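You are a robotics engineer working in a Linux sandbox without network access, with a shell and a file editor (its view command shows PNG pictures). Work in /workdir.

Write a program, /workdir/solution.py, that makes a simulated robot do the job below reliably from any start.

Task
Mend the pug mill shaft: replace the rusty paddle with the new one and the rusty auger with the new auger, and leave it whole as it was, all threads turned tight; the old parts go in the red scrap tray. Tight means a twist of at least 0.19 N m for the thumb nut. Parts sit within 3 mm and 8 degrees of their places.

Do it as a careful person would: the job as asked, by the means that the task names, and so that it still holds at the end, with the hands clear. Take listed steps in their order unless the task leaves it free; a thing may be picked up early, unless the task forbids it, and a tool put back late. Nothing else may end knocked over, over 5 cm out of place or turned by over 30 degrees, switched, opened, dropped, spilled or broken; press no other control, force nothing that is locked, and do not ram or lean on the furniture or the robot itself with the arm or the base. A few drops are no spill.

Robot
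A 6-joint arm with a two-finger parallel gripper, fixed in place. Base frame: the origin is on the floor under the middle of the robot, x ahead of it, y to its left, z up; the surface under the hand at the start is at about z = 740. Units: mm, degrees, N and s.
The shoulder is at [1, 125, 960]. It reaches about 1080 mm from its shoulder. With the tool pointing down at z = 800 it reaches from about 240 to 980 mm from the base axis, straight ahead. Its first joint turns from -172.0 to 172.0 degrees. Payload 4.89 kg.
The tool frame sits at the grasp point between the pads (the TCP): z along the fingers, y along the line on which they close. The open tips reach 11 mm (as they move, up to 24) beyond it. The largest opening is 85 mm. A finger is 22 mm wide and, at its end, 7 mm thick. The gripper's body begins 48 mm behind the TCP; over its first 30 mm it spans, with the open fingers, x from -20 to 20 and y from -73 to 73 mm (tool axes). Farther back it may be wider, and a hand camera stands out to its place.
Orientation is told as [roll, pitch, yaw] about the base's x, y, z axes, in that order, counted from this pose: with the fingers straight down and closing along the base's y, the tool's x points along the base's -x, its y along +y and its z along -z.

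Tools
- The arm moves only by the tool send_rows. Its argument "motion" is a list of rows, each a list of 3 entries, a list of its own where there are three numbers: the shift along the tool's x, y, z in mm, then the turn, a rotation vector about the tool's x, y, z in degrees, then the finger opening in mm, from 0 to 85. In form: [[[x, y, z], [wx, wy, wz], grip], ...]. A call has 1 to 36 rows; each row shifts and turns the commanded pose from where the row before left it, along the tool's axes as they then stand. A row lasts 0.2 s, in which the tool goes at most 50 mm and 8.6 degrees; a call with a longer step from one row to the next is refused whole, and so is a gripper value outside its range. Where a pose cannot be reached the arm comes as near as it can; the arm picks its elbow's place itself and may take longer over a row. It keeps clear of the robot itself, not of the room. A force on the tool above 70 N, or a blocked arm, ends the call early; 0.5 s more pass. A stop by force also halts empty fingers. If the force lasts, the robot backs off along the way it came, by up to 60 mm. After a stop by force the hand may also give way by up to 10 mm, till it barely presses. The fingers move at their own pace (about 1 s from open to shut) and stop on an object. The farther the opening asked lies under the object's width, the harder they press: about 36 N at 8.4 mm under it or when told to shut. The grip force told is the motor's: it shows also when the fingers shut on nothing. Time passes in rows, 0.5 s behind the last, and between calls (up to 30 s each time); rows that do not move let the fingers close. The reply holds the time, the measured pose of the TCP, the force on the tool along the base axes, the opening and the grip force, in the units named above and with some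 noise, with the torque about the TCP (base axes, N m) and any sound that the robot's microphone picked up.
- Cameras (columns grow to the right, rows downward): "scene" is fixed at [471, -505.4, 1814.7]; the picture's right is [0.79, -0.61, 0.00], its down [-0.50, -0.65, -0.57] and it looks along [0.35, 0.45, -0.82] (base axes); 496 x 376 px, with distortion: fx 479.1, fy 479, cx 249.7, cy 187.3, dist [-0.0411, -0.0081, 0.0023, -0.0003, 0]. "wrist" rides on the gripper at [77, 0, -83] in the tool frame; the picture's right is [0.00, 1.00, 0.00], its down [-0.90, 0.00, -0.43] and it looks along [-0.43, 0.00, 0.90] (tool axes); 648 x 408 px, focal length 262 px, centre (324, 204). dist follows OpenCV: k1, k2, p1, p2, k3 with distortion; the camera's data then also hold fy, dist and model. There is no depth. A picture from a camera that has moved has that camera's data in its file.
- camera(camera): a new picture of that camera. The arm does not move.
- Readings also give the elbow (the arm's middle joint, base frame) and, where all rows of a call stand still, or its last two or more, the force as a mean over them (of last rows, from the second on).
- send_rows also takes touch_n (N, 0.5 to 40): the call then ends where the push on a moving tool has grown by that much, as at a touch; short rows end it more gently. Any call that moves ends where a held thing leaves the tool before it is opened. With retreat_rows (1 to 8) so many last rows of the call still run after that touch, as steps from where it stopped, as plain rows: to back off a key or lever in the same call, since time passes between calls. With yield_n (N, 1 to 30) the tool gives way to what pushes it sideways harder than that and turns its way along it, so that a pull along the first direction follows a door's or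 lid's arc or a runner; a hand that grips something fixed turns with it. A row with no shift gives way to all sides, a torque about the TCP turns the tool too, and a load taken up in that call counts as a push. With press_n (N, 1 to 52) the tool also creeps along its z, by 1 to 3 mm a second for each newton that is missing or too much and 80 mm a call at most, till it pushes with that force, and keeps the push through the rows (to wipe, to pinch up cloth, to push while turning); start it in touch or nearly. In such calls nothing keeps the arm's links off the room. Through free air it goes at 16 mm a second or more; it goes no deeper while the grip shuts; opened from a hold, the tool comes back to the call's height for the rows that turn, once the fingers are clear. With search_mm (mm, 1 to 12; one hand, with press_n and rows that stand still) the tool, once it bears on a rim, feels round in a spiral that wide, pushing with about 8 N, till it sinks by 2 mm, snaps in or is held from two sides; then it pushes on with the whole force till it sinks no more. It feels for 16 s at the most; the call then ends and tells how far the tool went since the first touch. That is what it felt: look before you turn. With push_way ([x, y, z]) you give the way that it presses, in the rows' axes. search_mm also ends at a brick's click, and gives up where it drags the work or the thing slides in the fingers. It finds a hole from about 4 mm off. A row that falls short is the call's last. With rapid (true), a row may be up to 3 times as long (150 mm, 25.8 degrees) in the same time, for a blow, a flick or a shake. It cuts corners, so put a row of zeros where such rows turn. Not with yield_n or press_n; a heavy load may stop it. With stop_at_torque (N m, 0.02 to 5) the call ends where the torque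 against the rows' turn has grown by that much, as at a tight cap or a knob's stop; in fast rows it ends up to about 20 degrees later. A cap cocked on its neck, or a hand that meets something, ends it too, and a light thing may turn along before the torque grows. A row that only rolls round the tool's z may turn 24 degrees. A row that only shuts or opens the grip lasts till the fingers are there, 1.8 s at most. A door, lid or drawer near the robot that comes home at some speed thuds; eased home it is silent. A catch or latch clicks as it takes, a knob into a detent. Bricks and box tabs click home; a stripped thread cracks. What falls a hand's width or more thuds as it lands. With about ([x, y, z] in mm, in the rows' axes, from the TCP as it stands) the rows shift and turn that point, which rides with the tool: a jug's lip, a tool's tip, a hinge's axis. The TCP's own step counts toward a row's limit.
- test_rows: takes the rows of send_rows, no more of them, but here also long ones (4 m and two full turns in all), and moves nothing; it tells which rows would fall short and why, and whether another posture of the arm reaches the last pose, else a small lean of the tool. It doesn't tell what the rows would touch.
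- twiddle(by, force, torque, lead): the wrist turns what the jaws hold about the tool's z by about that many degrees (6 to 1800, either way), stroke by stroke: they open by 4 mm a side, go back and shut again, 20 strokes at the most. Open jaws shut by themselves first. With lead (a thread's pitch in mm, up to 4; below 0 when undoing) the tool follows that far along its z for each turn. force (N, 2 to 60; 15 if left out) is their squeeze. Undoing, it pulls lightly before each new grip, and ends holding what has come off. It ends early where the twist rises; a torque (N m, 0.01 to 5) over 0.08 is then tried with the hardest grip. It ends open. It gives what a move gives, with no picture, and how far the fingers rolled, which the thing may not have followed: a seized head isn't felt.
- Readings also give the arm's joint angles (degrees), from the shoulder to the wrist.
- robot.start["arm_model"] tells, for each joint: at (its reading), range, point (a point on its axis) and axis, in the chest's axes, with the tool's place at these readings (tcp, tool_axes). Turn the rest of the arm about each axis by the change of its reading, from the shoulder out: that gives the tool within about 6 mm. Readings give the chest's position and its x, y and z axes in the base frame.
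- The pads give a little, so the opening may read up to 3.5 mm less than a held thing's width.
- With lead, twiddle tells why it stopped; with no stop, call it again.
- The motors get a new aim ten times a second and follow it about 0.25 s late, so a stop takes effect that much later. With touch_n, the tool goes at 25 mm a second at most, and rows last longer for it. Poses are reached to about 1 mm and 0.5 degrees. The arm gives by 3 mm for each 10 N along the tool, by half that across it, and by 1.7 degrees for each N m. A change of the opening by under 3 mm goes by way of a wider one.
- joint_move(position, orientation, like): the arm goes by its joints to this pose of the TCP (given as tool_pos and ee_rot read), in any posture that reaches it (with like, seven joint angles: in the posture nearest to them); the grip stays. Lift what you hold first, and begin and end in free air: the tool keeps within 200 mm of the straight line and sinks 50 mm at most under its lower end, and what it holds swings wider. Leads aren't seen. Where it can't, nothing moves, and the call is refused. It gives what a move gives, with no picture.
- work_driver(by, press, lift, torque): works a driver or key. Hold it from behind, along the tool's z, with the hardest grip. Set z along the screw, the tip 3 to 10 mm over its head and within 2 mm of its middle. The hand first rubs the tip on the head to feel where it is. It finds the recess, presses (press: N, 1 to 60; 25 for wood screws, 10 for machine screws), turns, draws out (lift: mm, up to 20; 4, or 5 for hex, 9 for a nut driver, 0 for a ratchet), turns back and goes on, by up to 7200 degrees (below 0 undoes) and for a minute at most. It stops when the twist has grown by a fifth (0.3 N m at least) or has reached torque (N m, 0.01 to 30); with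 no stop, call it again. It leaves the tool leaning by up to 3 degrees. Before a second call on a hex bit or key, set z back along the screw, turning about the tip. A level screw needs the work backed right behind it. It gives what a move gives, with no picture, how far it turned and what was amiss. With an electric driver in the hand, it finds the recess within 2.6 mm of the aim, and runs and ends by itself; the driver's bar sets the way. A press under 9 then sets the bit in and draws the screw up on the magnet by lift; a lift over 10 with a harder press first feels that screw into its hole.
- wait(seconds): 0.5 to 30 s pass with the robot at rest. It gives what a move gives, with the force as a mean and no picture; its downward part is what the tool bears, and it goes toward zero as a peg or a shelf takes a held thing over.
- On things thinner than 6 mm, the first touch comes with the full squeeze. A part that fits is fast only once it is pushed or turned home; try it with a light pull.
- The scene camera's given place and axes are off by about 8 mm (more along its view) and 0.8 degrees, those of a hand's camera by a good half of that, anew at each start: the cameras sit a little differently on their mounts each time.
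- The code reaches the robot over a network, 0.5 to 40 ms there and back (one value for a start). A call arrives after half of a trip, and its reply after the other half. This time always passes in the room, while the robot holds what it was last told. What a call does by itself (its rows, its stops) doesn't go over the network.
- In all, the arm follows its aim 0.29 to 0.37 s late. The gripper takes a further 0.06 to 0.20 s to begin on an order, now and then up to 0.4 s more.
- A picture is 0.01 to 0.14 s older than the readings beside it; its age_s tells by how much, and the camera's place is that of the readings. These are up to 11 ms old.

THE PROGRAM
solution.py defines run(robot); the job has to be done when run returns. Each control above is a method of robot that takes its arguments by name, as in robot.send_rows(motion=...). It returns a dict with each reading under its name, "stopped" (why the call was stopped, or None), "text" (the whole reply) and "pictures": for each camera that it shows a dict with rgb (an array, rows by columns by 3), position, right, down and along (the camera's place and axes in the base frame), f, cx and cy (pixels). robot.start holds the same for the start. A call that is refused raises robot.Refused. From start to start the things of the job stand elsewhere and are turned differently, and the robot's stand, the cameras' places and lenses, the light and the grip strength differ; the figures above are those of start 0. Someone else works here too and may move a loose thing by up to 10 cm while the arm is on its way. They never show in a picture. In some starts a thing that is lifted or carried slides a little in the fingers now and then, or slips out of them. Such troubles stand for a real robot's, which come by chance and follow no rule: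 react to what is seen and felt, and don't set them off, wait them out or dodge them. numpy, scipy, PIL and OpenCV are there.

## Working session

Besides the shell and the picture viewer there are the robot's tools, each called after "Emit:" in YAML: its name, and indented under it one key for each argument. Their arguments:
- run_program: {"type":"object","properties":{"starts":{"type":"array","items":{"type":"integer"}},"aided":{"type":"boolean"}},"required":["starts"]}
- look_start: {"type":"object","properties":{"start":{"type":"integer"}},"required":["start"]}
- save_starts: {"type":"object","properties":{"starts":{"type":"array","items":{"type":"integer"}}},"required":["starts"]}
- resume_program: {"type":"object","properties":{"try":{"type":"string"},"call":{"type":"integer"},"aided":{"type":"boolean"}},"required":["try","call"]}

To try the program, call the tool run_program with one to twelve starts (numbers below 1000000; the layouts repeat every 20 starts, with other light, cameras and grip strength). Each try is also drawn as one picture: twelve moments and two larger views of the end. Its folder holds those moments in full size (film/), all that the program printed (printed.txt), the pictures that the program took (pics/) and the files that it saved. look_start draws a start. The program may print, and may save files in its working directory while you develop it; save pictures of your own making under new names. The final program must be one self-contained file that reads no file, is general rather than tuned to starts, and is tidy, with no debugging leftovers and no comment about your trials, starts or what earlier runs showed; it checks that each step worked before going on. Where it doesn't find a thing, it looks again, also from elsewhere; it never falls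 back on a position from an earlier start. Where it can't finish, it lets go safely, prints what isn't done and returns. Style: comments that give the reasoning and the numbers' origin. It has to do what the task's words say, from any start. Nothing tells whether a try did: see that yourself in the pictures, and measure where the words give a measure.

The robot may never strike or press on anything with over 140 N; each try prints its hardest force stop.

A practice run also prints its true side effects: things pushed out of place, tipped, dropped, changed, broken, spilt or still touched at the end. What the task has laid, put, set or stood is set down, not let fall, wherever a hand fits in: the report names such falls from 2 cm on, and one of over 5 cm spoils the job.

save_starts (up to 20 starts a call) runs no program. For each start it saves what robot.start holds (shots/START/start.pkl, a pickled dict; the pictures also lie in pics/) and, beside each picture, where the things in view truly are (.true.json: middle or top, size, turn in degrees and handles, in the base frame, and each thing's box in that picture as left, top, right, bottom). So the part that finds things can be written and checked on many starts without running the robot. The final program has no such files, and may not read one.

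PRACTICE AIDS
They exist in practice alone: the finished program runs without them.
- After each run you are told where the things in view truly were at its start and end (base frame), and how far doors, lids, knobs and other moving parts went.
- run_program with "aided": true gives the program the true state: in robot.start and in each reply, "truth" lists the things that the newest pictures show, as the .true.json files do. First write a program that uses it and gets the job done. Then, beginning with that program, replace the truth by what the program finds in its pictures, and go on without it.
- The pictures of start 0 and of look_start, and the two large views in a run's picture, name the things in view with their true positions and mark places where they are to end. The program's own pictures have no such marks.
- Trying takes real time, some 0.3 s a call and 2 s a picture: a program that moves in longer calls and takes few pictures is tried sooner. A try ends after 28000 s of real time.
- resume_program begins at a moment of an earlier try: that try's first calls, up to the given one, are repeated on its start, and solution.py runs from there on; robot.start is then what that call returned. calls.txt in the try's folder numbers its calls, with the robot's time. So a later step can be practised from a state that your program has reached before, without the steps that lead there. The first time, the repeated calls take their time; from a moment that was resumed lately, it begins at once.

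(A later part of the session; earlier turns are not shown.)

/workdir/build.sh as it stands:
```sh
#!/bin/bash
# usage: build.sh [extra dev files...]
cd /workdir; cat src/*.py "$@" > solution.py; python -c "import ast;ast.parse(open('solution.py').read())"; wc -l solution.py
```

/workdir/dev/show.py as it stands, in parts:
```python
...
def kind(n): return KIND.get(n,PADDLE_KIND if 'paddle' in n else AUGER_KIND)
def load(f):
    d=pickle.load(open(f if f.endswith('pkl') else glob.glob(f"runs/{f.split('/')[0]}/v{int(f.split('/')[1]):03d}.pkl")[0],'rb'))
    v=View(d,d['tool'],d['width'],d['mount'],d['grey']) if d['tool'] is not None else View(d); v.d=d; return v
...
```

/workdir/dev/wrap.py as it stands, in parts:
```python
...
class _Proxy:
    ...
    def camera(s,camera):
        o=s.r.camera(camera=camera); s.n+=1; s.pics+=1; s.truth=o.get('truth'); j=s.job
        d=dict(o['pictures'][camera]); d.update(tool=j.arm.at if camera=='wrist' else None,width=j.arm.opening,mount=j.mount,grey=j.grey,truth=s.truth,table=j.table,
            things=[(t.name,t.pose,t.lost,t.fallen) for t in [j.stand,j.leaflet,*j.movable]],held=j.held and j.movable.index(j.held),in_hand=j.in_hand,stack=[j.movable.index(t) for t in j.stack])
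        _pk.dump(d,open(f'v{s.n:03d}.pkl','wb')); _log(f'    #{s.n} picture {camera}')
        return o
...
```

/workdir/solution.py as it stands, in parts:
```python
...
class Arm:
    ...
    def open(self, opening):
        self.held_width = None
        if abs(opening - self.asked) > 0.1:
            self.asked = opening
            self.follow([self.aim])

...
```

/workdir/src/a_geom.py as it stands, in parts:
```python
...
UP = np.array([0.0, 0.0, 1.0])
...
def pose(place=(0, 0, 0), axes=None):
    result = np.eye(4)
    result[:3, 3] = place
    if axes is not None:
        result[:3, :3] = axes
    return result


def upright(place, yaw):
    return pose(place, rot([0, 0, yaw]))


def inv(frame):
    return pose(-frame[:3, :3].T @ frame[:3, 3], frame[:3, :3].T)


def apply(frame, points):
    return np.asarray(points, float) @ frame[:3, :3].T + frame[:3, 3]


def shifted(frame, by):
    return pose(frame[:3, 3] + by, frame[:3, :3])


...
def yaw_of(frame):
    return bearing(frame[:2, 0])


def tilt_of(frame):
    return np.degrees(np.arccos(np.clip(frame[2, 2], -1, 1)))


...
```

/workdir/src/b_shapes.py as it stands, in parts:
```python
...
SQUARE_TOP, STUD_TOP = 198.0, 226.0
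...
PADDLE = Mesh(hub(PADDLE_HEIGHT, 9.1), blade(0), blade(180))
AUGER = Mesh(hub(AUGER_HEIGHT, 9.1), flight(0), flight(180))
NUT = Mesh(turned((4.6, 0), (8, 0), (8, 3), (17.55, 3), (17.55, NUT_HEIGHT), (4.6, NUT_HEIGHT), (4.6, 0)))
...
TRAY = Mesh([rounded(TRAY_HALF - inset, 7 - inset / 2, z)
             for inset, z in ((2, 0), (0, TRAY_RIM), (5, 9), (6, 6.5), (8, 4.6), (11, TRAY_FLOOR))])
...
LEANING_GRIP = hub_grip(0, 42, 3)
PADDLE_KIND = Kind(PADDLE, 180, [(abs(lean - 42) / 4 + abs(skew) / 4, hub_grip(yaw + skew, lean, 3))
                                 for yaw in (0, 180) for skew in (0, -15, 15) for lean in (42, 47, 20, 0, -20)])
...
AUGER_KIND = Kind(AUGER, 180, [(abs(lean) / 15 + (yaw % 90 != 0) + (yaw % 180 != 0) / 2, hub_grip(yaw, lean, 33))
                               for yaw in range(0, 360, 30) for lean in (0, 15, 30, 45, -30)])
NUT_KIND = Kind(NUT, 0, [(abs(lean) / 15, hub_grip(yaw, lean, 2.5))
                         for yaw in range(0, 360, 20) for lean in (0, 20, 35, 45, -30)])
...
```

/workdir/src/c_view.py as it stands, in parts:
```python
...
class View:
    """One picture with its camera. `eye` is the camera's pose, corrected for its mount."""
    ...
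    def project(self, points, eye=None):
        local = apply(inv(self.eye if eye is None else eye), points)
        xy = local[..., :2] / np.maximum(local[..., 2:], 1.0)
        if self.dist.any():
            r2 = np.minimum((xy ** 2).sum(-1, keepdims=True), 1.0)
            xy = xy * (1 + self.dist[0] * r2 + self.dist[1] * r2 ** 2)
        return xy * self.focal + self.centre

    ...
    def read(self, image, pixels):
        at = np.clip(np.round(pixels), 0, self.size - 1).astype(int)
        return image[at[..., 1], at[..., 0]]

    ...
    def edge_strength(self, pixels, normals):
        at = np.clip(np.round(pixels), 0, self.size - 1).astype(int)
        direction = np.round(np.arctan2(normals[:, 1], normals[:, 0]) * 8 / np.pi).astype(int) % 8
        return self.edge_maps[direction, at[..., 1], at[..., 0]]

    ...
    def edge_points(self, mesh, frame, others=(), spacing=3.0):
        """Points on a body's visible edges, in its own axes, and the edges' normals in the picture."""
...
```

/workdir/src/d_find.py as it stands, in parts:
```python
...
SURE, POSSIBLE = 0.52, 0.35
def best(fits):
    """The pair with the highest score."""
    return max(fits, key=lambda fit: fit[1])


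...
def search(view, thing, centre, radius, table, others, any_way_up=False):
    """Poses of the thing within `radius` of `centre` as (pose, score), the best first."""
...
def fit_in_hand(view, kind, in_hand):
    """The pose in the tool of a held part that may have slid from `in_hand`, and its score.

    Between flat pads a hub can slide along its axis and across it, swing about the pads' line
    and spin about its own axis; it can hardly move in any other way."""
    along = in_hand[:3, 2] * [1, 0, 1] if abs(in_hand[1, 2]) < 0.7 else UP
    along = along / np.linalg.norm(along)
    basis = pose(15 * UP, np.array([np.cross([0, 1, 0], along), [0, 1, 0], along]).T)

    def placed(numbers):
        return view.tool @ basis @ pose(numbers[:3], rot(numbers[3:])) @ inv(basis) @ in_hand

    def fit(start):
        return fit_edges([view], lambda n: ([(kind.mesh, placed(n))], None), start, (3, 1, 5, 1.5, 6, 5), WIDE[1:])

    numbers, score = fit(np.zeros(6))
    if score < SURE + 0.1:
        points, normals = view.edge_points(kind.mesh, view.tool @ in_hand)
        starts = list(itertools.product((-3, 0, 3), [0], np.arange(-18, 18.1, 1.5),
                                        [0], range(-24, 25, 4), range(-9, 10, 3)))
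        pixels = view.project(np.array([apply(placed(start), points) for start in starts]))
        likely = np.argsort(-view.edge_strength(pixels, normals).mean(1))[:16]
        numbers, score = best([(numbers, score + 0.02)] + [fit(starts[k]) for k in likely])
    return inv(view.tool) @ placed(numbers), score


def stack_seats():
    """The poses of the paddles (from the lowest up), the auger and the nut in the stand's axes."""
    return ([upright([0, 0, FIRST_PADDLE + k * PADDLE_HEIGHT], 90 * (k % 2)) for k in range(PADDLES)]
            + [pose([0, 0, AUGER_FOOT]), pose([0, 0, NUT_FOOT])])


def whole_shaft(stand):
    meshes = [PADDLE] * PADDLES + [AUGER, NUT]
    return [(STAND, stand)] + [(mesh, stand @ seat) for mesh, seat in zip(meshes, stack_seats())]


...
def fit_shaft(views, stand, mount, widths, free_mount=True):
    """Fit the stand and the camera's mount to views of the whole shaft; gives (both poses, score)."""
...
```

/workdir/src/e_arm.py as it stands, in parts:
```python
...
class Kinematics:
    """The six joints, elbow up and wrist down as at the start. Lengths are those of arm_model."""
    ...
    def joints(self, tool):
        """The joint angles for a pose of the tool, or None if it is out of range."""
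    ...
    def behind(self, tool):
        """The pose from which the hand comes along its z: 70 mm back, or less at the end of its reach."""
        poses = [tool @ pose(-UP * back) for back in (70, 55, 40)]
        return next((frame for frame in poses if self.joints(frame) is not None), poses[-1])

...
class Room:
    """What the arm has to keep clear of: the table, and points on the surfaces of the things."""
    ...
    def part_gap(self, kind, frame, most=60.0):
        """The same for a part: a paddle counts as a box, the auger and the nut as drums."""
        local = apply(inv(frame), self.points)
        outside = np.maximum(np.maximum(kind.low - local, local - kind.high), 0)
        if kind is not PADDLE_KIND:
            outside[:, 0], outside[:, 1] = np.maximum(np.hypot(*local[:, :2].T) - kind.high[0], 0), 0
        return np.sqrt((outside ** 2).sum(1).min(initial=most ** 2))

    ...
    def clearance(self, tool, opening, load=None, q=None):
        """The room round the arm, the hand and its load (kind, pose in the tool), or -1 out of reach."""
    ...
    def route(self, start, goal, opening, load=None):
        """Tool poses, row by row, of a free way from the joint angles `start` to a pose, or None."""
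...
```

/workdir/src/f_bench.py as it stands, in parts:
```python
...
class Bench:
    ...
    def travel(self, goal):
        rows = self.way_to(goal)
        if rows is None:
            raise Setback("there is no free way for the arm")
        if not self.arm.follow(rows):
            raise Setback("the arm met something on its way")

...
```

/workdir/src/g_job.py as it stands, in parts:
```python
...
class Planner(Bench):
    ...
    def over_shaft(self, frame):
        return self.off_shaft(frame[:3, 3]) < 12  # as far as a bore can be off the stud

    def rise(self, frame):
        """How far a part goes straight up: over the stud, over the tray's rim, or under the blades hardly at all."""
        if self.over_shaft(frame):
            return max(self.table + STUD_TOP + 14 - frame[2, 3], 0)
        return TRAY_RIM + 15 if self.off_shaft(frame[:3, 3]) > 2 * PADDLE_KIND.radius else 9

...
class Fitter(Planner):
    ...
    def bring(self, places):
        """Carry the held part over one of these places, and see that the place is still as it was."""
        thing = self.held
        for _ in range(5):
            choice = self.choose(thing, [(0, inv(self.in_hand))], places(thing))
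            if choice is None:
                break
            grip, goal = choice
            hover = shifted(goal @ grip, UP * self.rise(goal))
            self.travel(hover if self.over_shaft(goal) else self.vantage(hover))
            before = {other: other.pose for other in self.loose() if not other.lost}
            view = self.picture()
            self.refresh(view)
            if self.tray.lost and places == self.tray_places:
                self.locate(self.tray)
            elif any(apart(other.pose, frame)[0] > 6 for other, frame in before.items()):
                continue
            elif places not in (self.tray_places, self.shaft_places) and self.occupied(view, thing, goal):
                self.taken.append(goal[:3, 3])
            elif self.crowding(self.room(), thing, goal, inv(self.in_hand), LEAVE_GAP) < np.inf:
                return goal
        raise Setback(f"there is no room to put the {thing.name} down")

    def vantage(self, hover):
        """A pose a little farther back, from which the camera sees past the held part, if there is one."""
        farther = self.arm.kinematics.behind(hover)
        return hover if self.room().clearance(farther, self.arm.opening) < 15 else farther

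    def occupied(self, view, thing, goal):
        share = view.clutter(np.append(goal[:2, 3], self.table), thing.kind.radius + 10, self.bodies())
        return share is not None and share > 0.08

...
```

```bash
cd /workdir; cp solution.py dev/good_031.py; python - <<'E'
import json,glob
for f in sorted(glob.glob('runs/031_start415/pics/*wrist.json')):
    d=json.load(open(f)); print(f[-14:-11],d['position'],end=' | ')
E
echo; awk '$1>=118 && $1<=200 {printf "%s:%s%s ", $1,$2,($4=="camera"?"C":"")}' runs/031_start415/calls.txt
```

```text
000 [454.3, 126.7, 1309.9] | 003 [647.3, 235.8, 1213.5] | 007 [803.2, 463.0, 1093.3] | 010 [611.5, 410.6, 994.2] | 014 [728.1, 110.9, 992.7] | 018 [904.9, 201.9, 1093.3] | 022 [452.4, 176.8, 1213.6] | 070 [889.7, 314.5, 1092.9] | 074 [528.6, 213.6, 969.0] | 091 [759.6, 373.2, 1119.7] | 095 [538.8, 526.4, 1000.3] | 111 [726.8, 232.8, 1017.3] | 116 [421.7, 34.5, 878.6] | 133 [727.0, 403.2, 1017.2] | 136 [473.4, 408.2, 876.3] | 148 [803.9, 17.3, 999.6] | 151 [776.8, 104.2, 886.8] | 163 [359.4, 246.8, 931.1] | 174 [407.3, 281.0, 999.6] | 177 [333.2, 231.2, 820.0] | 185 [725.1, 403.4, 1022.7] | 190 [726.5, 403.9, 1022.8] | 196 [727.2, 403.8, 1022.0] | 201 [318.0, 235.1, 881.0] | 204 [311.3, 257.5, 882.8] | 215 [405.7, 280.2, 1016.1] | 219 [254.1, 244.4, 906.9] | 222 [283.4, 312.3, 837.2] | 233 [727.5, 404.3, 1018.5] | 253 [694.0, 437.1, 922.4] | 257 [518.8, 44.6, 1000.4] | 260 [419.1, 36.9, 830.7] | 272 [728.6, 232.4, 1017.9] | 288 [693.5, 197.7, 951.1] | 292 [696.0, 113.3, 994.3] | 295 [680.8, 116.2, 949.1] | 304 [760.3, 373.4, 1118.3] | 315 [761.1, 372.4, 1102.3] | 320 [544.3, 218.9, 947.4] | 323 [521.3, 227.1, 918.7] | 331 [750.0, 275.0, 1088.4] | 340 [748.6, 273.7, 1133.0] | 384 [604.6, 406.0, 994.2] | 388 [724.4, 108.5, 994.5] | 392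 [537.5, 483.0, 1027.3] | 395 [547.0, 532.7, 998.5] | 398 [564.0, 447.6, 1004.9] | 401 [639.9, 248.0, 1213.3] | 
118:263.2 119:263.3C 120:266.8 121:267.6 122:267.7C 123:269.1 124:272.5 125:273.4 126:274.1 127:275.0 128:275.8 129:277.0 130:279.6 131:284.7 132:285.5 133:285.6C 134:289.4 135:291.8 136:293.4 137:294.4 138:295.7 139:296.9 140:298.3 141:300.1 142:300.9 143:301.0C 144:304.7 145:305.5 146:305.5C 147:306.8 148:309.6 149:311.0 150:313.6 151:319.0 152:319.8 153:319.8C 154:322.0 155:322.8 156:323.9 157:324.8 158:324.8C 159:326.9 160:327.7 161:328.9 162:329.7 163:329.7C 164:331.8 165:332.6 166:337.9 167:338.7 168:338.8C 169:341.0 170:341.8 171:341.8C 172:345.4 173:347.8 174:350.2 175:351.4 176:352.7 177:353.7 178:355.1 179:359.1 180:359.9 181:359.9C 182:368.4 183:369.2 184:369.3C 185:375.0 186:375.8 187:375.9C 188:377.3 189:380.9 190:381.7 191:382.5 192:383.4 193:384.8 194:387.4 195:391.9 196:392.7 197:392.8C 198:394.0 199:394.9 200:395.7 
```

View /workdir/runs/031_start415/film.png

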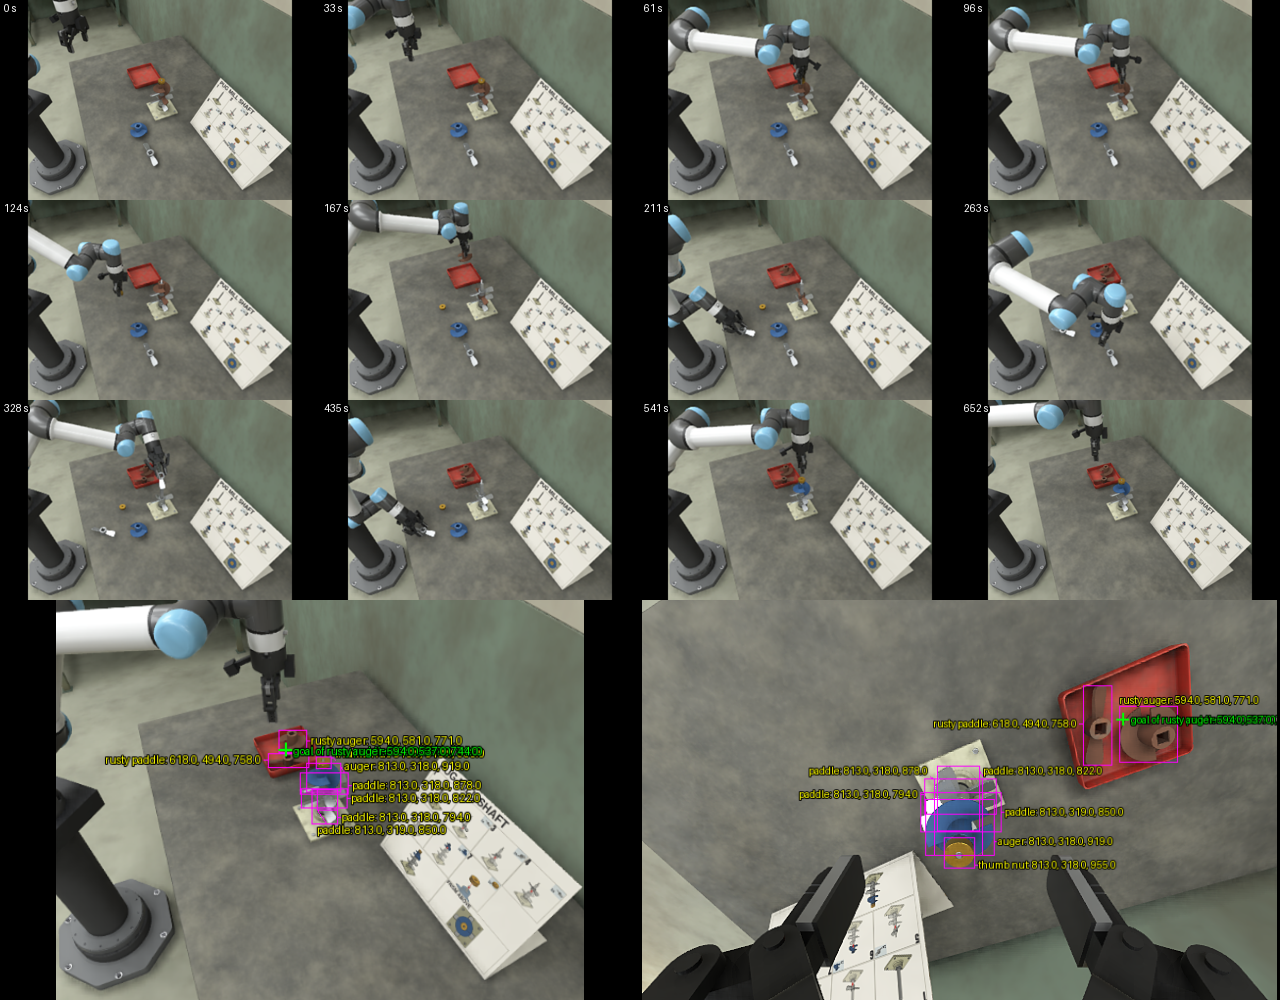

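```bash
cd /workdir; cmp solution.py dev/good_031.py && echo "solution.py = clean build of run 031"; python - <<'E'
import cv2,numpy as np
d='runs/031_start415/pics/'
ims=[cv2.resize(cv2.imread(d+n+'_wrist.png')[20:320,190:460],None,fx=1.6,fy=1.6,interpolation=cv2.INTER_CUBIC) for n in ('163','185','190','196','201','233')]
cv2.imwrite('/tmp/m.png',np.vstack([np.hstack(ims[:3]),np.hstack(ims[3:])]))
E
```

```text
solution.py = clean build of run 031
```

View /tmp/m.png

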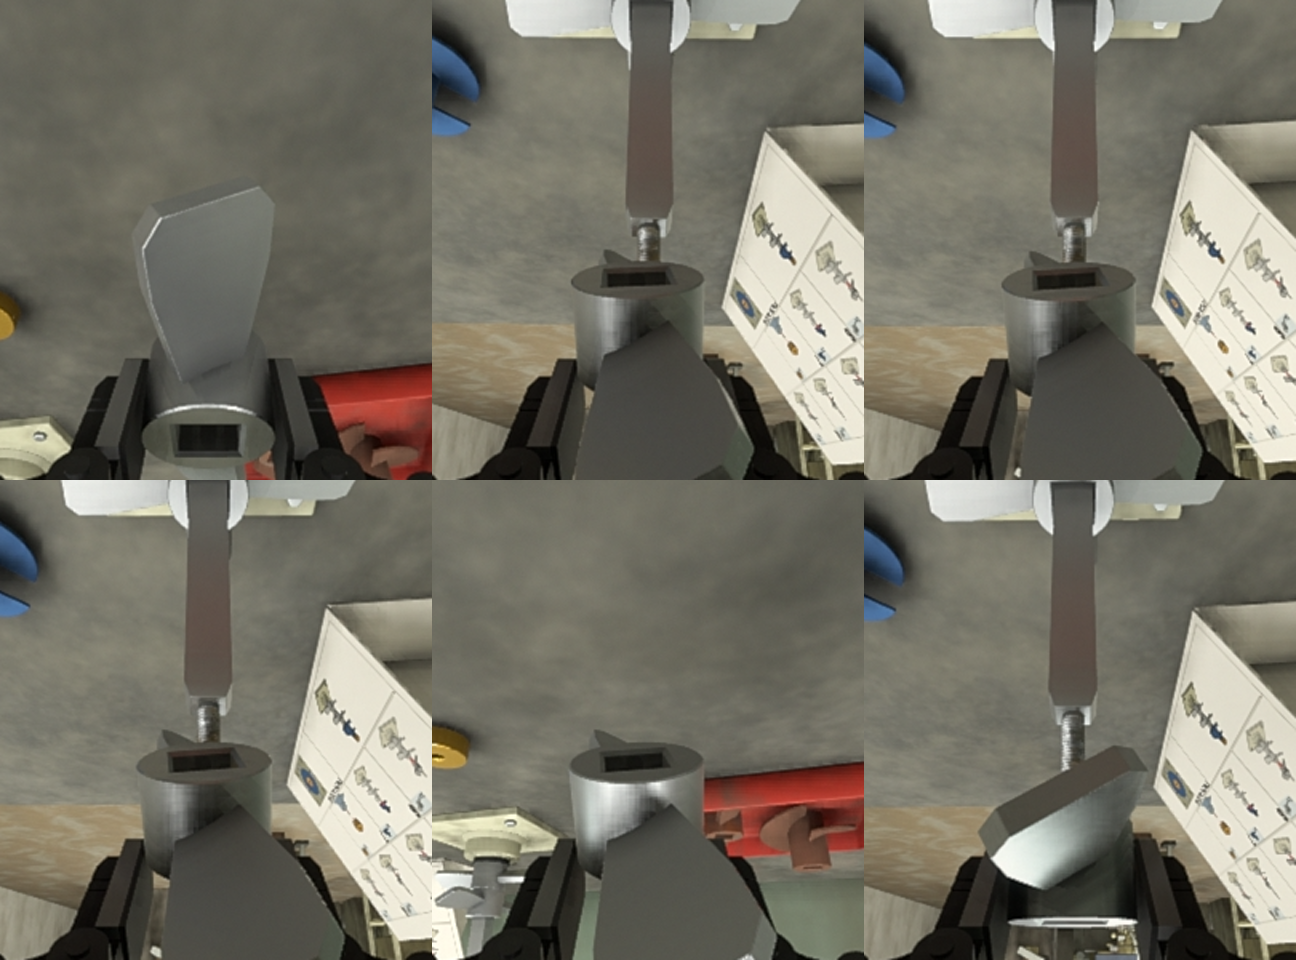

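```bash
cd /workdir; cat > solution.py <<'E'
def run(robot):
    s = robot.start
    print({k: s.get(k) for k in ("t", "tool_pos", "ee_rot", "contact_force", "width", "grasp_force", "stopped")})
    r = robot.camera(camera="wrist")
    print([(t["centre"], t["yaw"], t.get("tilt")) for t in r["truth"] if t["name"] == "paddle"])
E
```

```text
(no output)
```

Emit:
resume_program:
  try: "031_start415"
  call: 150
  aided: true

```text
start 415: the program ran to its end; ended at 314 s after 1 calls; force stops 0; side effects: pug paddle2 is still touched; picture: runs/032_start415/film.png
truly, at the start (base frame, mm): paddle middle [813.0, 318.0, 794.0], turned -45.0 degrees; paddle middle [813.0, 318.0, 822.0], turned 45.0 degrees; paddle middle [872.0, 19.0, 754.0], turned -42.0 degrees; paddle middle [813.0, 318.0, 878.0], turned 45.0 degrees; auger middle [759.0, 123.0, 767.0], turned -175.0 degrees; thumb nut middle [813.0, 318.0, 955.0], turned -45.0 degrees; rusty paddle middle [813.0, 318.0, 850.0], turned -45.0 degrees; rusty auger middle [813.0, 318.0, 919.0], turned -45.0 degrees; red scrap tray top [594.0, 537.0, 744.0], turned -45.0 degrees
truly, at the end (base frame, mm): paddle middle [813.0, 318.0, 794.0], turned -45.0 degrees; paddle middle [813.0, 318.0, 822.0], turned 45.0 degrees; paddle middle [464.0, 319.0, 778.0], turned 34.0 degrees; paddle middle [587.0, 49.0, 754.0], turned 5.0 degrees; auger middle [759.0, 123.0, 767.0], turned -175.0 degrees; thumb nut middle [597.0, 239.0, 748.0], turned -57.0 degrees; rusty paddle middle [618.0, 494.0, 758.0], turned 30.0 degrees; rusty auger middle [594.0, 581.0, 771.0], turned 45.0 degrees; red scrap tray top [594.0, 537.0, 744.0], turned -45.0 degrees; scrap tray middle [594.0, 537.0, 755.0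], turned -45.0 degrees
{'t': 313.6, 'tool_pos': [457.4, 314.3, 812.2], 'ee_rot': [-0.1, -41.8, 34.0], 'contact_force': [0.3, 0.1, -2.4], 'width': 36.0, 'grasp_force': 41.5, 'stopped': None}
[([813.0, 318.0, 794.0], -45.0, 0), ([813.0, 318.0, 822.0], 45.0, 0), ([464.0, 319.0, 778.0], 34.0, 0), ([587.0, 49.0, 754.0], 5.0, 0)]
```

Emit:
resume_program:
  try: "031_start415"
  call: 151
  aided: true

```text
start 415: the program ran to its end; ended at 319 s after 1 calls; force stops 0; side effects: pug paddle2 is still touched; picture: runs/033_start415/film.png
truly, at the start (base frame, mm): paddle middle [813.0, 318.0, 794.0], turned -45.0 degrees; paddle middle [813.0, 318.0, 822.0], turned 45.0 degrees; paddle middle [872.0, 19.0, 754.0], turned -42.0 degrees; paddle middle [813.0, 318.0, 878.0], turned 45.0 degrees; auger middle [759.0, 123.0, 767.0], turned -175.0 degrees; thumb nut middle [813.0, 318.0, 955.0], turned -45.0 degrees; rusty paddle middle [813.0, 318.0, 850.0], turned -45.0 degrees; rusty auger middle [813.0, 318.0, 919.0], turned -45.0 degrees; red scrap tray top [594.0, 537.0, 744.0], turned -45.0 degrees
truly, at the end (base frame, mm): paddle middle [813.0, 318.0, 794.0], turned -45.0 degrees; paddle middle [813.0, 318.0, 822.0], turned 45.0 degrees; paddle middle [803.0, 325.0, 982.0], turned -50.0 degrees; paddle middle [587.0, 49.0, 754.0], turned 5.0 degrees; auger middle [759.0, 123.0, 767.0], turned -175.0 degrees; thumb nut middle [597.0, 239.0, 748.0], turned -57.0 degrees; rusty paddle middle [618.0, 494.0, 758.0], turned 30.0 degrees; rusty auger middle [594.0, 581.0, 771.0], turned 45.0 degrees; red scrap tray top [594.0, 537.0, 744.0], turned -45.0 degrees; scrap tray middle [594.0, 537.0, 755.0], turned -45.0 degrees
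{'t': 319.0, 'tool_pos': [804.5, 323.6, 1012.2], 'ee_rot': [-0.8, -41.9, -44.3], 'contact_force': [-9.2, -3.1, 8.6], 'width': 36.0, 'grasp_force': 41.4, 'stopped': None}
[([813.0, 318.0, 794.0], -45.0, 0), ([813.0, 318.0, 822.0], 45.0, 0), ([803.0, 325.0, 982.0], -50.0, 41), ([587.0, 49.0, 754.0], 5.0, 0)]
```

```bash
cd /workdir; ./build.sh; cmp solution.py dev/good_031.py && echo restored
```

```text
2040 solution.py
restored
```

```bash
cd /workdir; cat > dev/t33.py <<'E'
import sys,re,glob,pickle
import numpy as np
exec(open('solution.py').read())
np.set_printoptions(precision=1,suppress=True,linewidth=200)
n=0
if len(sys.argv)<2:
  for f in sorted(glob.glob('runs/0[123]*/log.txt')):
    if int(f[5:8])<15: continue
    L=open(f).read().split('\n')
    for i,l in enumerate(L):
        m=re.search(r'in hand slid \[(.*?)\] \[(.*?)\] (.*?):',l)
        if m:
            n+=1; a,b=(np.array(m.group(k).split(),float) for k in (1,2))
            if np.linalg.norm(b)>6 or np.linalg.norm(a)>6: print(f[5:-8],a,b,m.group(3),'|',[x for x in L[:i] if x.startswith('[')][-1][:40],l[l.find('ERR'):])
print(n)
st=pickle.load(open(sorted(glob.glob('shots/*15/start.pkl'))[0],'rb'))
K=Kinematics(st); stand=upright([813,318,740],-45)
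bodies=whole_shaft(stand)[:3]+[(TRAY,upright([594,537,740],-45)),(NUT,upright([597,239,740],0)),(AUGER,upright([759,123,740],5)),(PADDLE,upright([587,49,740],5))]
room=Room(K,740,bodies)
a=upright([464,319,764+21],34)@LEANING_GRIP
for up in (14,44):
    b=upright([813,318,740+STUD_TOP+up],-45)@LEANING_GRIP
    rows=room.route(K.joints(a),b,36,(PADDLE_KIND,inv(LEANING_GRIP)))
    print(up,len(rows))
    for r in rows[-9:]:
        P=r@inv(LEANING_GRIP); print('  ',P[:3,3]-[813,318,966],round(yaw_of(P)),round(tilt_of(P)),'gap',round(room.part_gap(PADDLE_KIND,P)))
E
python dev/t33.py
```

```text
015_start44 [ 8.7 -0.2 11.5] [-3.4  0.3 -4.1] good paddle | [217s #94] choose good paddle  <lambda> ERR [0.1 0.9 0.6] yaw -0.5 truetilt 0
015_start44 [12.3  0.9 14.1] [-0.2  0.1 -0.2] good paddle | [348s #166] choose good paddle  <lambda> ERR [-0.6  0.8  0.9] yaw 0.1 truetilt 0
016_start51 [-3.3  0.1  3.2] [-3.7 -3.4 -4.3] thumb nut | [704s #333] choose thumb nut  goals ERR [-1.7  1.2 -4.3] yaw -0.0 truetilt 75
024_start1108 [15.1  0.7 15. ] [ 0.7 -1.8 -0.3] new auger | [389s #199] choose new auger  goals ERR [ 9.5 16.6  8.2] yaw 0.5 truetilt 114
024_start49 [14.9 -0.5 14. ] [0.2 0.1 0.2] new auger | [418s #203] choose new auger  goals ERR [ 0.3 16.8 10.1] yaw 0.9 truetilt 114
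024_start57 [15.1 -0.  14.5] [1.3 1.1 0.8] new auger | [399s #198] choose new auger  goals ERR [-18.6  -5.   10.4] yaw 2.0 truetilt 115
024_start57 [ 11.1  -0.5 -15.3] [ 0.  -4.2 -6.1] new auger | [456s #223] choose new auger  goals ERR [-0.7 -2.1 20.7] yaw 1.6 truetilt 178
024_start58 [10.7  0.5 16.5] [  1.4 -15.6   0.8] new auger | [417s #205] choose new auger  goals ERR [-10.  -16.6   2.9] yaw 1.0 truetilt 99
024_start58 [ -8.8   0.3 -18.7] [-0.4  0.3 -1.5] new auger | [478s #231] choose new auger  goals ERR [-0.7 -0.4 21.7] yaw 0.8 truetilt 179
024_start58 [ 2.2 -0.  11.9] [-4.3 14.  -5.1] new auger | [644s #318] choose new auger  goals ERR [3.2 4.9 9.9] yaw 4.4 truetilt 179
024_start62 [15.5  0.6 14. ] [1.2 0.  0.5] new auger | [393s #204] choose new auger  goals ERR [-16.7  -4.4   9.2] yaw 2.8 truetilt 114
025_start49 [ 0.3 -0.1 -0.4] [ 2.5 -8.5  2. ] new auger | [521s #245] choose new auger  goals ERR [ 0.2 -0.9  0.7] yaw 3.8 truetilt 75
025_start58 [0.2 0.7 0.2] [ 4.2 -2.7  3.4] new auger | [571s #282] choose new auger  goals ERR [-0.2  0.8 -0.5] yaw 2.5 truetilt 69
025_start62 [ 1.1  0.9 -1.8] [  2.9 -13.4   2.9] new auger | [526s #276] choose new auger  goals ERR [2.3 0.5 0.9] yaw 4.8 truetilt 80
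025_start62 [-2.2  0.4  0.6] [ 3.7 -3.6  4.7] thumb nut | [815s #429] choose thumb nut  goals ERR [-0.5  0.4 -4.2] yaw -0.0 truetilt 80
026_start60 [ 0.6 -0.2  6.3] [-0.   0.  -0.1] thumb nut | [477s #252] choose thumb nut  <lambda> ERR [ 0.8 -0.6  0.4] yaw 0.0 truetilt 0
026_start65 [15.6  0.  18.1] [ 0.5  3.4 -0.5] rusty paddle | [232s #106] lift ERR [-1.   0.1  0.2] yaw 0.0 truetilt 3
026_start66 [4.6 0.3 7.5] [0.3 0.4 0. ] rusty auger | [371s #174] choose rusty auger  <lambda> ERR [-1.   0.1  1.2] yaw -0.0 truetilt 0
680
14 23
   [-151.7   -3.3   20.8] -43 2 gap 60
   [-150.3   -3.8   34.4] -44 0 gap 60
   [-149.9   -4.    39. ] -45 0 gap 60
   [-138.7   -2.4   38.3] -45 0 gap 60
   [-105.4    1.    35.1] -45 0 gap 60
   [-72.8   2.8  30.4] -45 0 gap 42
   [-40.9   2.7  24.3] -45 0 gap 25
   [-10.    1.   16.8] -45 0 gap 17
   [ 0.  0. 14.] -45 0 gap 15
44 23
   [-150.7   -2.8   49.3] -43 2 gap 60
   [-150.1   -3.7   64. ] -44 0 gap 60
   [-149.9   -4.    69. ] -45 0 gap 60
   [-138.7   -2.4   68.3] -45 0 gap 60
   [-105.5    1.    65.3] -45 0 gap 60
   [-72.8   2.7  60.7] -45 0 gap 60
   [-41.    2.7  54.5] -45 0 gap 55
   [-10.1   1.   46.9] -45 0 gap 47
   [ 0.  0. 44.] -45 0 gap 45
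```

View /workdir/runs/033_start415/film.png

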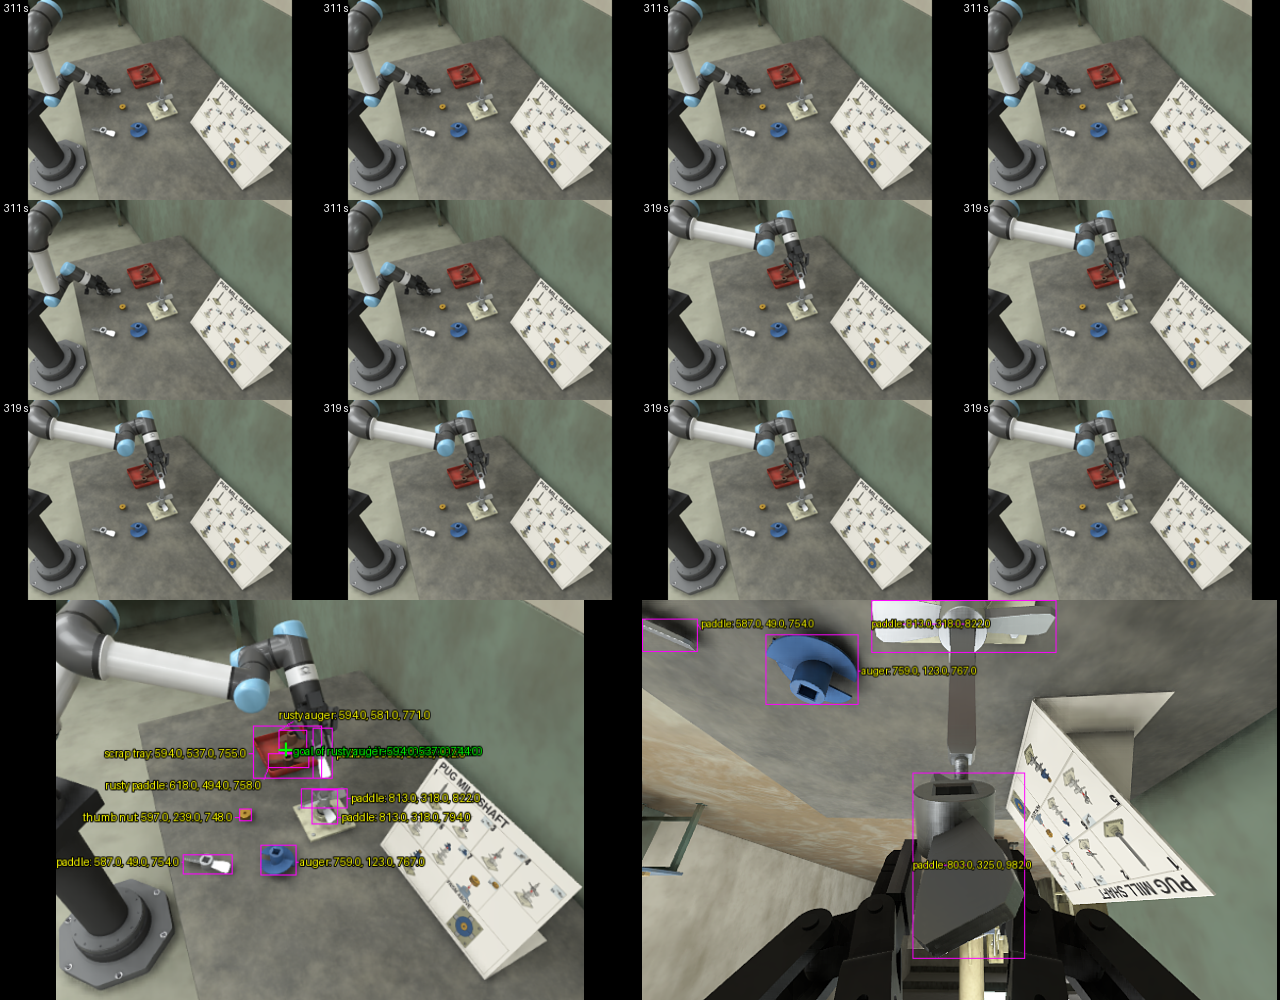

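```bash
cd /workdir; python - <<'E'
p='src/g_job.py'; s=open(p).read()
old='''            hover = shifted(goal @ grip, UP * self.rise(goal))
            self.travel(hover if self.over_shaft(goal) else self.vantage(hover))
'''
assert old in s; s=s.replace(old,'''            self.travel(self.vantage(goal, grip))
''')
a=s.index('    def vantage(self, hover):'); b=s.index('    def occupied(')
s=s[:a]+'''    def vantage(self, goal, grip):
        """Where to carry a part: over its place and, if there is room, a little farther off.

        At the shaft that is higher, since the part may slide down on the way by up to the 25 mm of it that
        the pads hold. Elsewhere it is farther back, from where the camera sees past the part."""
        room, hover = self.room(), shifted(goal @ grip, UP * self.rise(goal))
        if self.over_shaft(goal):
            farther = [shifted(hover, UP * more) for more in (30, 15)]
        else:
            farther = [room.kinematics.behind(hover)]
        return next((tool for tool in farther if room.clearance(tool, self.arm.opening) >= 15), hover)

'''+s[b:]
open(p,'w').write(s)
p='src/d_find.py'; s=open(p).read()
a=s.index('    numbers, score = fit(np.zeros(6))\n'); b=s.index('def stack_seats')
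s=s[:a]+'''    def fit_around(swing, across):
        points, normals = view.edge_points(kind.mesh, placed([0, 0, 0, 0, swing, 0]))
        starts = list(itertools.product(across, [0], np.arange(-18, 27.1, 1.5),
                                        [0], range(swing - 24, swing + 25, 4), range(-9, 10, 3)))
        pixels = view.project(np.array([apply(placed(start), points) for start in starts]))
        return best(fit(starts[k]) for k in np.argsort(-view.edge_strength(pixels, normals).sum(1))[:16])

    # The farther the part would have moved, the poorer the fit so far must be before that is tried.
    numbers, score = fit(np.zeros(6))
    if score < SURE + 0.1:
        numbers, score = best([(numbers, score + 0.02), fit_around(0, (-3, 0, 3))])
    if score < SURE - 0.1:
        numbers, score = best([(numbers, score + 0.05)] + [fit_around(swing, range(-12, 13, 4)) for swing in (-45, 45)])
    return inv(view.tool) @ placed(numbers), score


'''+s[b:]
open(p,'w').write(s)
E
./build.sh
cat > dev/t34.py <<'E'
import sys,json,pickle,glob,time
import numpy as np,cv2
exec(open(sys.argv[1]).read())
np.set_printoptions(precision=1,suppress=True,linewidth=200)
d=pickle.load(open(sorted(glob.glob('runs/030_start315/v*.pkl'))[10],'rb'))
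v0=View(d,d['tool'],85); rel=inv(v0.told)@d['tool']
def view(n,opening,mount=np.eye(4)):
    p=json.load(open(f'runs/031_start415/pics/{n}_wrist.json')); p['rgb']=cv2.imread(f'runs/031_start415/pics/{n}_wrist.png')[:,:,::-1]
    v=View(p); return View(p,v.told@rel,opening,mount)
(fr,mount),s=fit_shaft([view(n,85) for n in ('003','007','010','014','018')],upright([813,318,740],-45),np.eye(4),(10,8,6,4,3,2,1.5,1,.8)); print(s,mount[:3,3])
ims=[]
for n in ('111','133','185','190','201','233'):
    v=view(n,36,mount); c=time.process_time(); P,s=fit_in_hand(v,PADDLE_KIND,inv(LEANING_GRIP)); W=v.tool@P
    print(n,round(s,2),apply(W,[0,0,14]),round(yaw_of(W)),'tilt',round(tilt_of(W)),'cpu',round(time.process_time()-c,1))
E
python dev/t34.py dev/good_031.py; python dev/t34.py solution.py
```

```text
2051 solution.py
0.748550006671734 [ 1.9 -2.2 -1.1]
111 0.7 [811.5 318.  988. ] 45 tilt 0 cpu 0.7
133 0.64 [812.8 318.7 993.6] -45 tilt 0 cpu 0.0
185 0.3 [ 811.8  317.8 1014.3] -53 tilt 11 cpu 0.5
190 0.34 [ 808.4  323.6 1014. ] -52 tilt 10 cpu 0.5
201 0.44 [415.3 291.2 836.8] 37 tilt 25 cpu 0.5
233 0.73 [813.4 318.3 995.3] -45 tilt 1 cpu 0.0
0.748550006671734 [ 1.9 -2.2 -1.1]
111 0.7 [811.5 318.  988. ] 45 tilt 0 cpu 0.8
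133 0.64 [812.8 318.7 993.6] -45 tilt 0 cpu 0.0
185 0.69 [802.6 325.4 982.4] -51 tilt 41 cpu 3.3
190 0.7 [804.  326.2 982.9] -54 tilt 42 cpu 3.4
201 0.77 [413.1 288.8 840. ] 20 tilt 43 cpu 3.3
233 0.73 [813.4 318.3 995.3] -45 tilt 1 cpu 0.0
```

```bash
cd /workdir; python - <<'E'
p='src/d_find.py'; s=open(p).read()
s=s.replace("np.arange(-18, 27.1, 1.5)","np.arange(-24, 24.1, 1.5)")
a=s.index('    # The farther the part would have moved'); b=s.index('    return inv(view.tool) @ placed(numbers), score')
s=s[:a]+'''    numbers, score = fit(np.zeros(6))
    if score < SURE + 0.1:
        numbers, score = best([(numbers, score + 0.02), fit_around(0, (-3, 0, 3))])
    if score < SURE:  # a wide swing is unlikely, so it has to show clearly
        swung = best(fit_around(swing, range(-12, 13, 4)) for swing in (-45, 45))
        if swung[1] > SURE + 0.1:
            numbers, score = swung
'''+s[b:]
open(p,'w').write(s)
E
./build.sh; python dev/t34.py solution.py
cat > dev/t35.py <<'E'
import sys,pickle,glob,time
import numpy as np
exec(open(sys.argv[1]).read())
K={'thumb nut':NUT_KIND,'new paddle':PADDLE_KIND,'rusty paddle':PADDLE_KIND,'good paddle':PADDLE_KIND,'new auger':AUGER_KIND,'rusty auger':AUGER_KIND}
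N={'new paddle':'paddle','good paddle':'paddle','new auger':'auger'}
rng=np.random.default_rng(1); E={'same':[],'slid':[]}; k=0
for f in sorted(glob.glob('runs/015_*/v*.pkl')+glob.glob('runs/026_*/v*.pkl')+glob.glob('runs/030_*/v*.pkl')):
    d=pickle.load(open(f,'rb'))
    if d['held'] is None or d['tool'] is None: continue
    name=d['things'][d['held']+2][0]; kind=K[name]
    c=[np.array(t['centre']) for t in d['truth'] if t['name']==N.get(name,name)]
    if not c: continue
    v=View(d,d['tool'],d['width'],d['mount'],d['grey']); k+=1
    tests=[('same',d['in_hand'])]
    if k%3==0: tests.append(('slid',d['in_hand']@pose(UP*rng.uniform(.5,1)*(12 if kind is NUT_KIND else 25))))
    for key,g in tests:
        P,s=fit_in_hand(v,kind,g); e=min(np.linalg.norm(apply(v.tool@P,kind.middle*[0,0,1])-x) for x in c); E[key].append(e)
        if e>4: print(key,f,name,round(e,1),round(s,2))
for key,e in E.items(): e=np.array(e); print(key,len(e),'median',np.median(e).round(1),'>4:',(e>4).sum())
E
export OMP_NUM_THREADS=1 OPENBLAS_NUM_THREADS=1; (timeout 540 python dev/t35.py dev/good_031.py > /tmp/a.txt 2>&1 &  timeout 540 python dev/t35.py solution.py > /tmp/b.txt 2>&1; wait); echo OLD; tail -14 /tmp/a.txt; echo NEW; tail -14 /tmp/b.txt
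```

```text
2052 solution.py
0.748550006671734 [ 1.9 -2.2 -1.1]
111 0.7 [811.5 318.  988. ] 45 tilt 0 cpu 0.8
133 0.64 [812.8 318.7 993.6] -45 tilt 0 cpu 0.0
185 0.69 [802.6 325.4 982.4] -51 tilt 41 cpu 3.4
190 0.7 [804.2 325.8 982.7] -54 tilt 42 cpu 3.4
201 0.77 [413.1 288.8 840. ] 20 tilt 43 cpu 3.4
233 0.73 [813.4 318.3 995.3] -45 tilt 1 cpu 0.0
OLD
slid runs/015_start39/v146.pkl new paddle 14.2 0.78
slid runs/015_start44/v091.pkl good paddle 30.5 0.66
slid runs/015_start54/v108.pkl rusty paddle 27.8 0.6
slid runs/026_start61/v237.pkl good paddle 36.1 0.25
slid runs/026_start64/v100.pkl good paddle 31.5 0.64
slid runs/030_start315/v108.pkl rusty paddle 25.6 0.62
slid runs/030_start326/v194.pkl good paddle 4.9 0.48
same 357 median 1.1 >4: 0
slid 119 median 1.2 >4: 7
NEW
slid runs/015_start44/v091.pkl good paddle 30.5 0.66
slid runs/015_start54/v108.pkl rusty paddle 27.8 0.6
slid runs/026_start61/v237.pkl good paddle 36.1 0.65
same runs/026_start71/v178.pkl new paddle 25.7 0.61
slid runs/030_start315/v108.pkl rusty paddle 25.6 0.62
same 357 median 1.1 >4: 1
slid 119 median 1.2 >4: 4
```

```bash
cd /workdir; python - <<'E'
p='src/d_find.py'; s=open(p).read()
s=s.replace("np.arange(-24, 24.1, 1.5)","np.arange(-6, 26, 1.5)")
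old="    along = along / np.linalg.norm(along)\n"
assert old in s
s=s.replace(old,"    along = along / np.copysign(np.linalg.norm(along), -view.tool[2, :3] @ along)  # downwards, as a part slides\n")
open(p,'w').write(s)
E
./build.sh; python dev/t34.py solution.py
cat > dev/t36.py <<'E'
# real slides: fit from the pose as gripped
import sys,pickle,glob,re
import numpy as np
exec(open('solution.py').read())
np.set_printoptions(precision=1,suppress=True,linewidth=200)
K={'thumb nut':NUT_KIND,'new paddle':PADDLE_KIND,'rusty paddle':PADDLE_KIND,'good paddle':PADDLE_KIND,'new auger':AUGER_KIND,'rusty auger':AUGER_KIND}
N={'new paddle':'paddle','good paddle':'paddle','new auger':'auger'}
for f in sorted(glob.glob('runs/01[56]_*/v*.pkl')+glob.glob('runs/026_*/v*.pkl')+glob.glob('runs/030_*/v*.pkl')):
    d=pickle.load(open(f,'rb'))
    if d['held'] is None or d['tool'] is None: continue
    name=d['things'][d['held']+2][0]; kind=K[name]
    c=[np.array(t['centre']) for t in d['truth'] if t['name']==N.get(name,name)]
    err=lambda P:min(np.linalg.norm(apply(d['tool']@P,kind.middle*[0,0,1])-x) for x in c)
    if c and err(d['in_hand'])>4:
        P,s=fit_in_hand(View(d,d['tool'],d['width'],d['mount'],d['grey']),kind,d['in_hand']); print(f,name,'slid',err(d['in_hand']).round(1),'left',err(P).round(1),round(s,2))
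E
export OMP_NUM_THREADS=1 OPENBLAS_NUM_THREADS=1; (timeout 500 python dev/t36.py > /tmp/a.txt 2>&1 &  timeout 500 python dev/t35.py solution.py > /tmp/b.txt 2>&1; wait); cat /tmp/a.txt; echo NEW; tail -14 /tmp/b.txt; sed -n '/^def fit_in_hand/,/^def stack_seats/p' solution.py
```

```text
2052 solution.py
0.748550006671734 [ 1.9 -2.2 -1.1]
111 0.71 [811.5 318.  988. ] 45 tilt 0 cpu 0.6
133 0.65 [812.8 318.7 993.6] -45 tilt 0 cpu 0.0
185 0.69 [802.8 325.1 982.3] -51 tilt 42 cpu 2.8
190 0.7 [804.3 325.8 982.7] -54 tilt 42 cpu 2.6
201 0.77 [413.1 288.8 840. ] 20 tilt 43 cpu 2.6
233 0.74 [813.4 318.3 995.3] -45 tilt 1 cpu 0.0
runs/015_start38/v072.pkl rusty auger slid 5.2 left 1.3 0.71
runs/015_start42/v076.pkl rusty auger slid 4.1 left 0.6 0.82
runs/015_start44/v097.pkl good paddle slid 15.0 left 1.0 0.69
runs/015_start44/v169.pkl good paddle slid 19.6 left 1.4 0.7
runs/015_start44/v223.pkl new auger slid 4.9 left 1.2 0.78
runs/016_start45/v157.pkl rusty auger slid 4.3 left 0.8 0.77
runs/016_start55/v256.pkl thumb nut slid 5.0 left 1.2 0.89
runs/026_start60/v255.pkl thumb nut slid 6.9 left 1.1 0.9
runs/026_start63/v333.pkl new auger slid 4.7 left 0.9 0.8
runs/026_start65/v109.pkl rusty paddle slid 24.0 left 0.9 0.78
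runs/026_start65/v229.pkl rusty paddle slid 4.1 left 0.9 0.66
runs/026_start65/v347.pkl new auger slid 4.4 left 0.8 0.82
runs/026_start66/v177.pkl rusty auger slid 10.0 left 1.6 0.75
runs/026_start68/v077.pkl rusty auger slid 6.6 left 1.6 0.73
runs/026_start71/v076.pkl rusty auger slid 6.7 left 1.6 0.67
runs/030_start303/v099.pkl good paddle slid 4.6 left 1.2 0.76
runs/030_start313/v162.pkl new paddle slid 5.8 left 0.7 0.57
runs/030_start313/v206.pkl good paddle slid 4.2 left 1.2 0.59
runs/030_start326/v194.pkl good paddle slid 5.8 left 1.5 0.56
runs/030_start346/v097.pkl rusty auger slid 6.0 left 1.6 0.67
runs/030_start346/v131.pkl rusty paddle slid 6.0 left 1.6 0.57
NEW
slid runs/015_start44/v091.pkl good paddle 30.5 0.66
slid runs/015_start54/v108.pkl rusty paddle 29.1 0.68
slid runs/026_start61/v237.pkl good paddle 23.0 0.16
slid runs/030_start315/v108.pkl rusty paddle 25.6 0.62
same 357 median 1.1 >4: 0
slid 119 median 1.2 >4: 4
def fit_in_hand(view, kind, in_hand):
    """The pose in the tool of a held part that may have slid from `in_hand`, and its score.

    Between flat pads a hub can slide along its axis and across it, swing about the pads' line
    and spin about its own axis; it can hardly move in any other way."""
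    along = in_hand[:3, 2] * [1, 0, 1] if abs(in_hand[1, 2]) < 0.7 else UP
    along = along / np.copysign(np.linalg.norm(along), -view.tool[2, :3] @ along)  # downwards, as a part slides
    basis = pose(15 * UP, np.array([np.cross([0, 1, 0], along), [0, 1, 0], along]).T)

    def placed(numbers):
        return view.tool @ basis @ pose(numbers[:3], rot(numbers[3:])) @ inv(basis) @ in_hand

    def fit(start):
        return fit_edges([view], lambda n: ([(kind.mesh, placed(n))], None), start, (3, 1, 5, 1.5, 6, 5), WIDE[1:])

    def fit_around(swing, across):
        points, normals = view.edge_points(kind.mesh, placed([0, 0, 0, 0, swing, 0]))
        starts = list(itertools.product(across, [0], np.arange(-6, 26, 1.5),
                                        [0], range(swing - 24, swing + 25, 4), range(-9, 10, 3)))
        pixels = view.project(np.array([apply(placed(start), points) for start in starts]))
        return best(fit(starts[k]) for k in np.argsort(-view.edge_strength(pixels, normals).sum(1))[:16])

    numbers, score = fit(np.zeros(6))
    if score < SURE + 0.1:
        numbers, score = best([(numbers, score + 0.02), fit_around(0, (-3, 0, 3))])
    if score < SURE:  # a wide swing is unlikely, so it has to show clearly
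        swung = best(fit_around(swing, range(-12, 13, 4)) for swing in (-45, 45))
        if swung[1] > SURE + 0.1:
            numbers, score = swung
    return inv(view.tool) @ placed(numbers), score


def stack_seats():
```

```bash
cd /workdir; ./build.sh; python dev/lint.py; awk 'length>120' solution.py | wc -l; grep -c -E "truth|_pk|PROBE" solution.py; md5sum solution.py
```

```text
2052 solution.py
never read: ['_']
undefined: set()
0
0
650b489a4f3d3398f722a05cc63f9a68  solution.py
```

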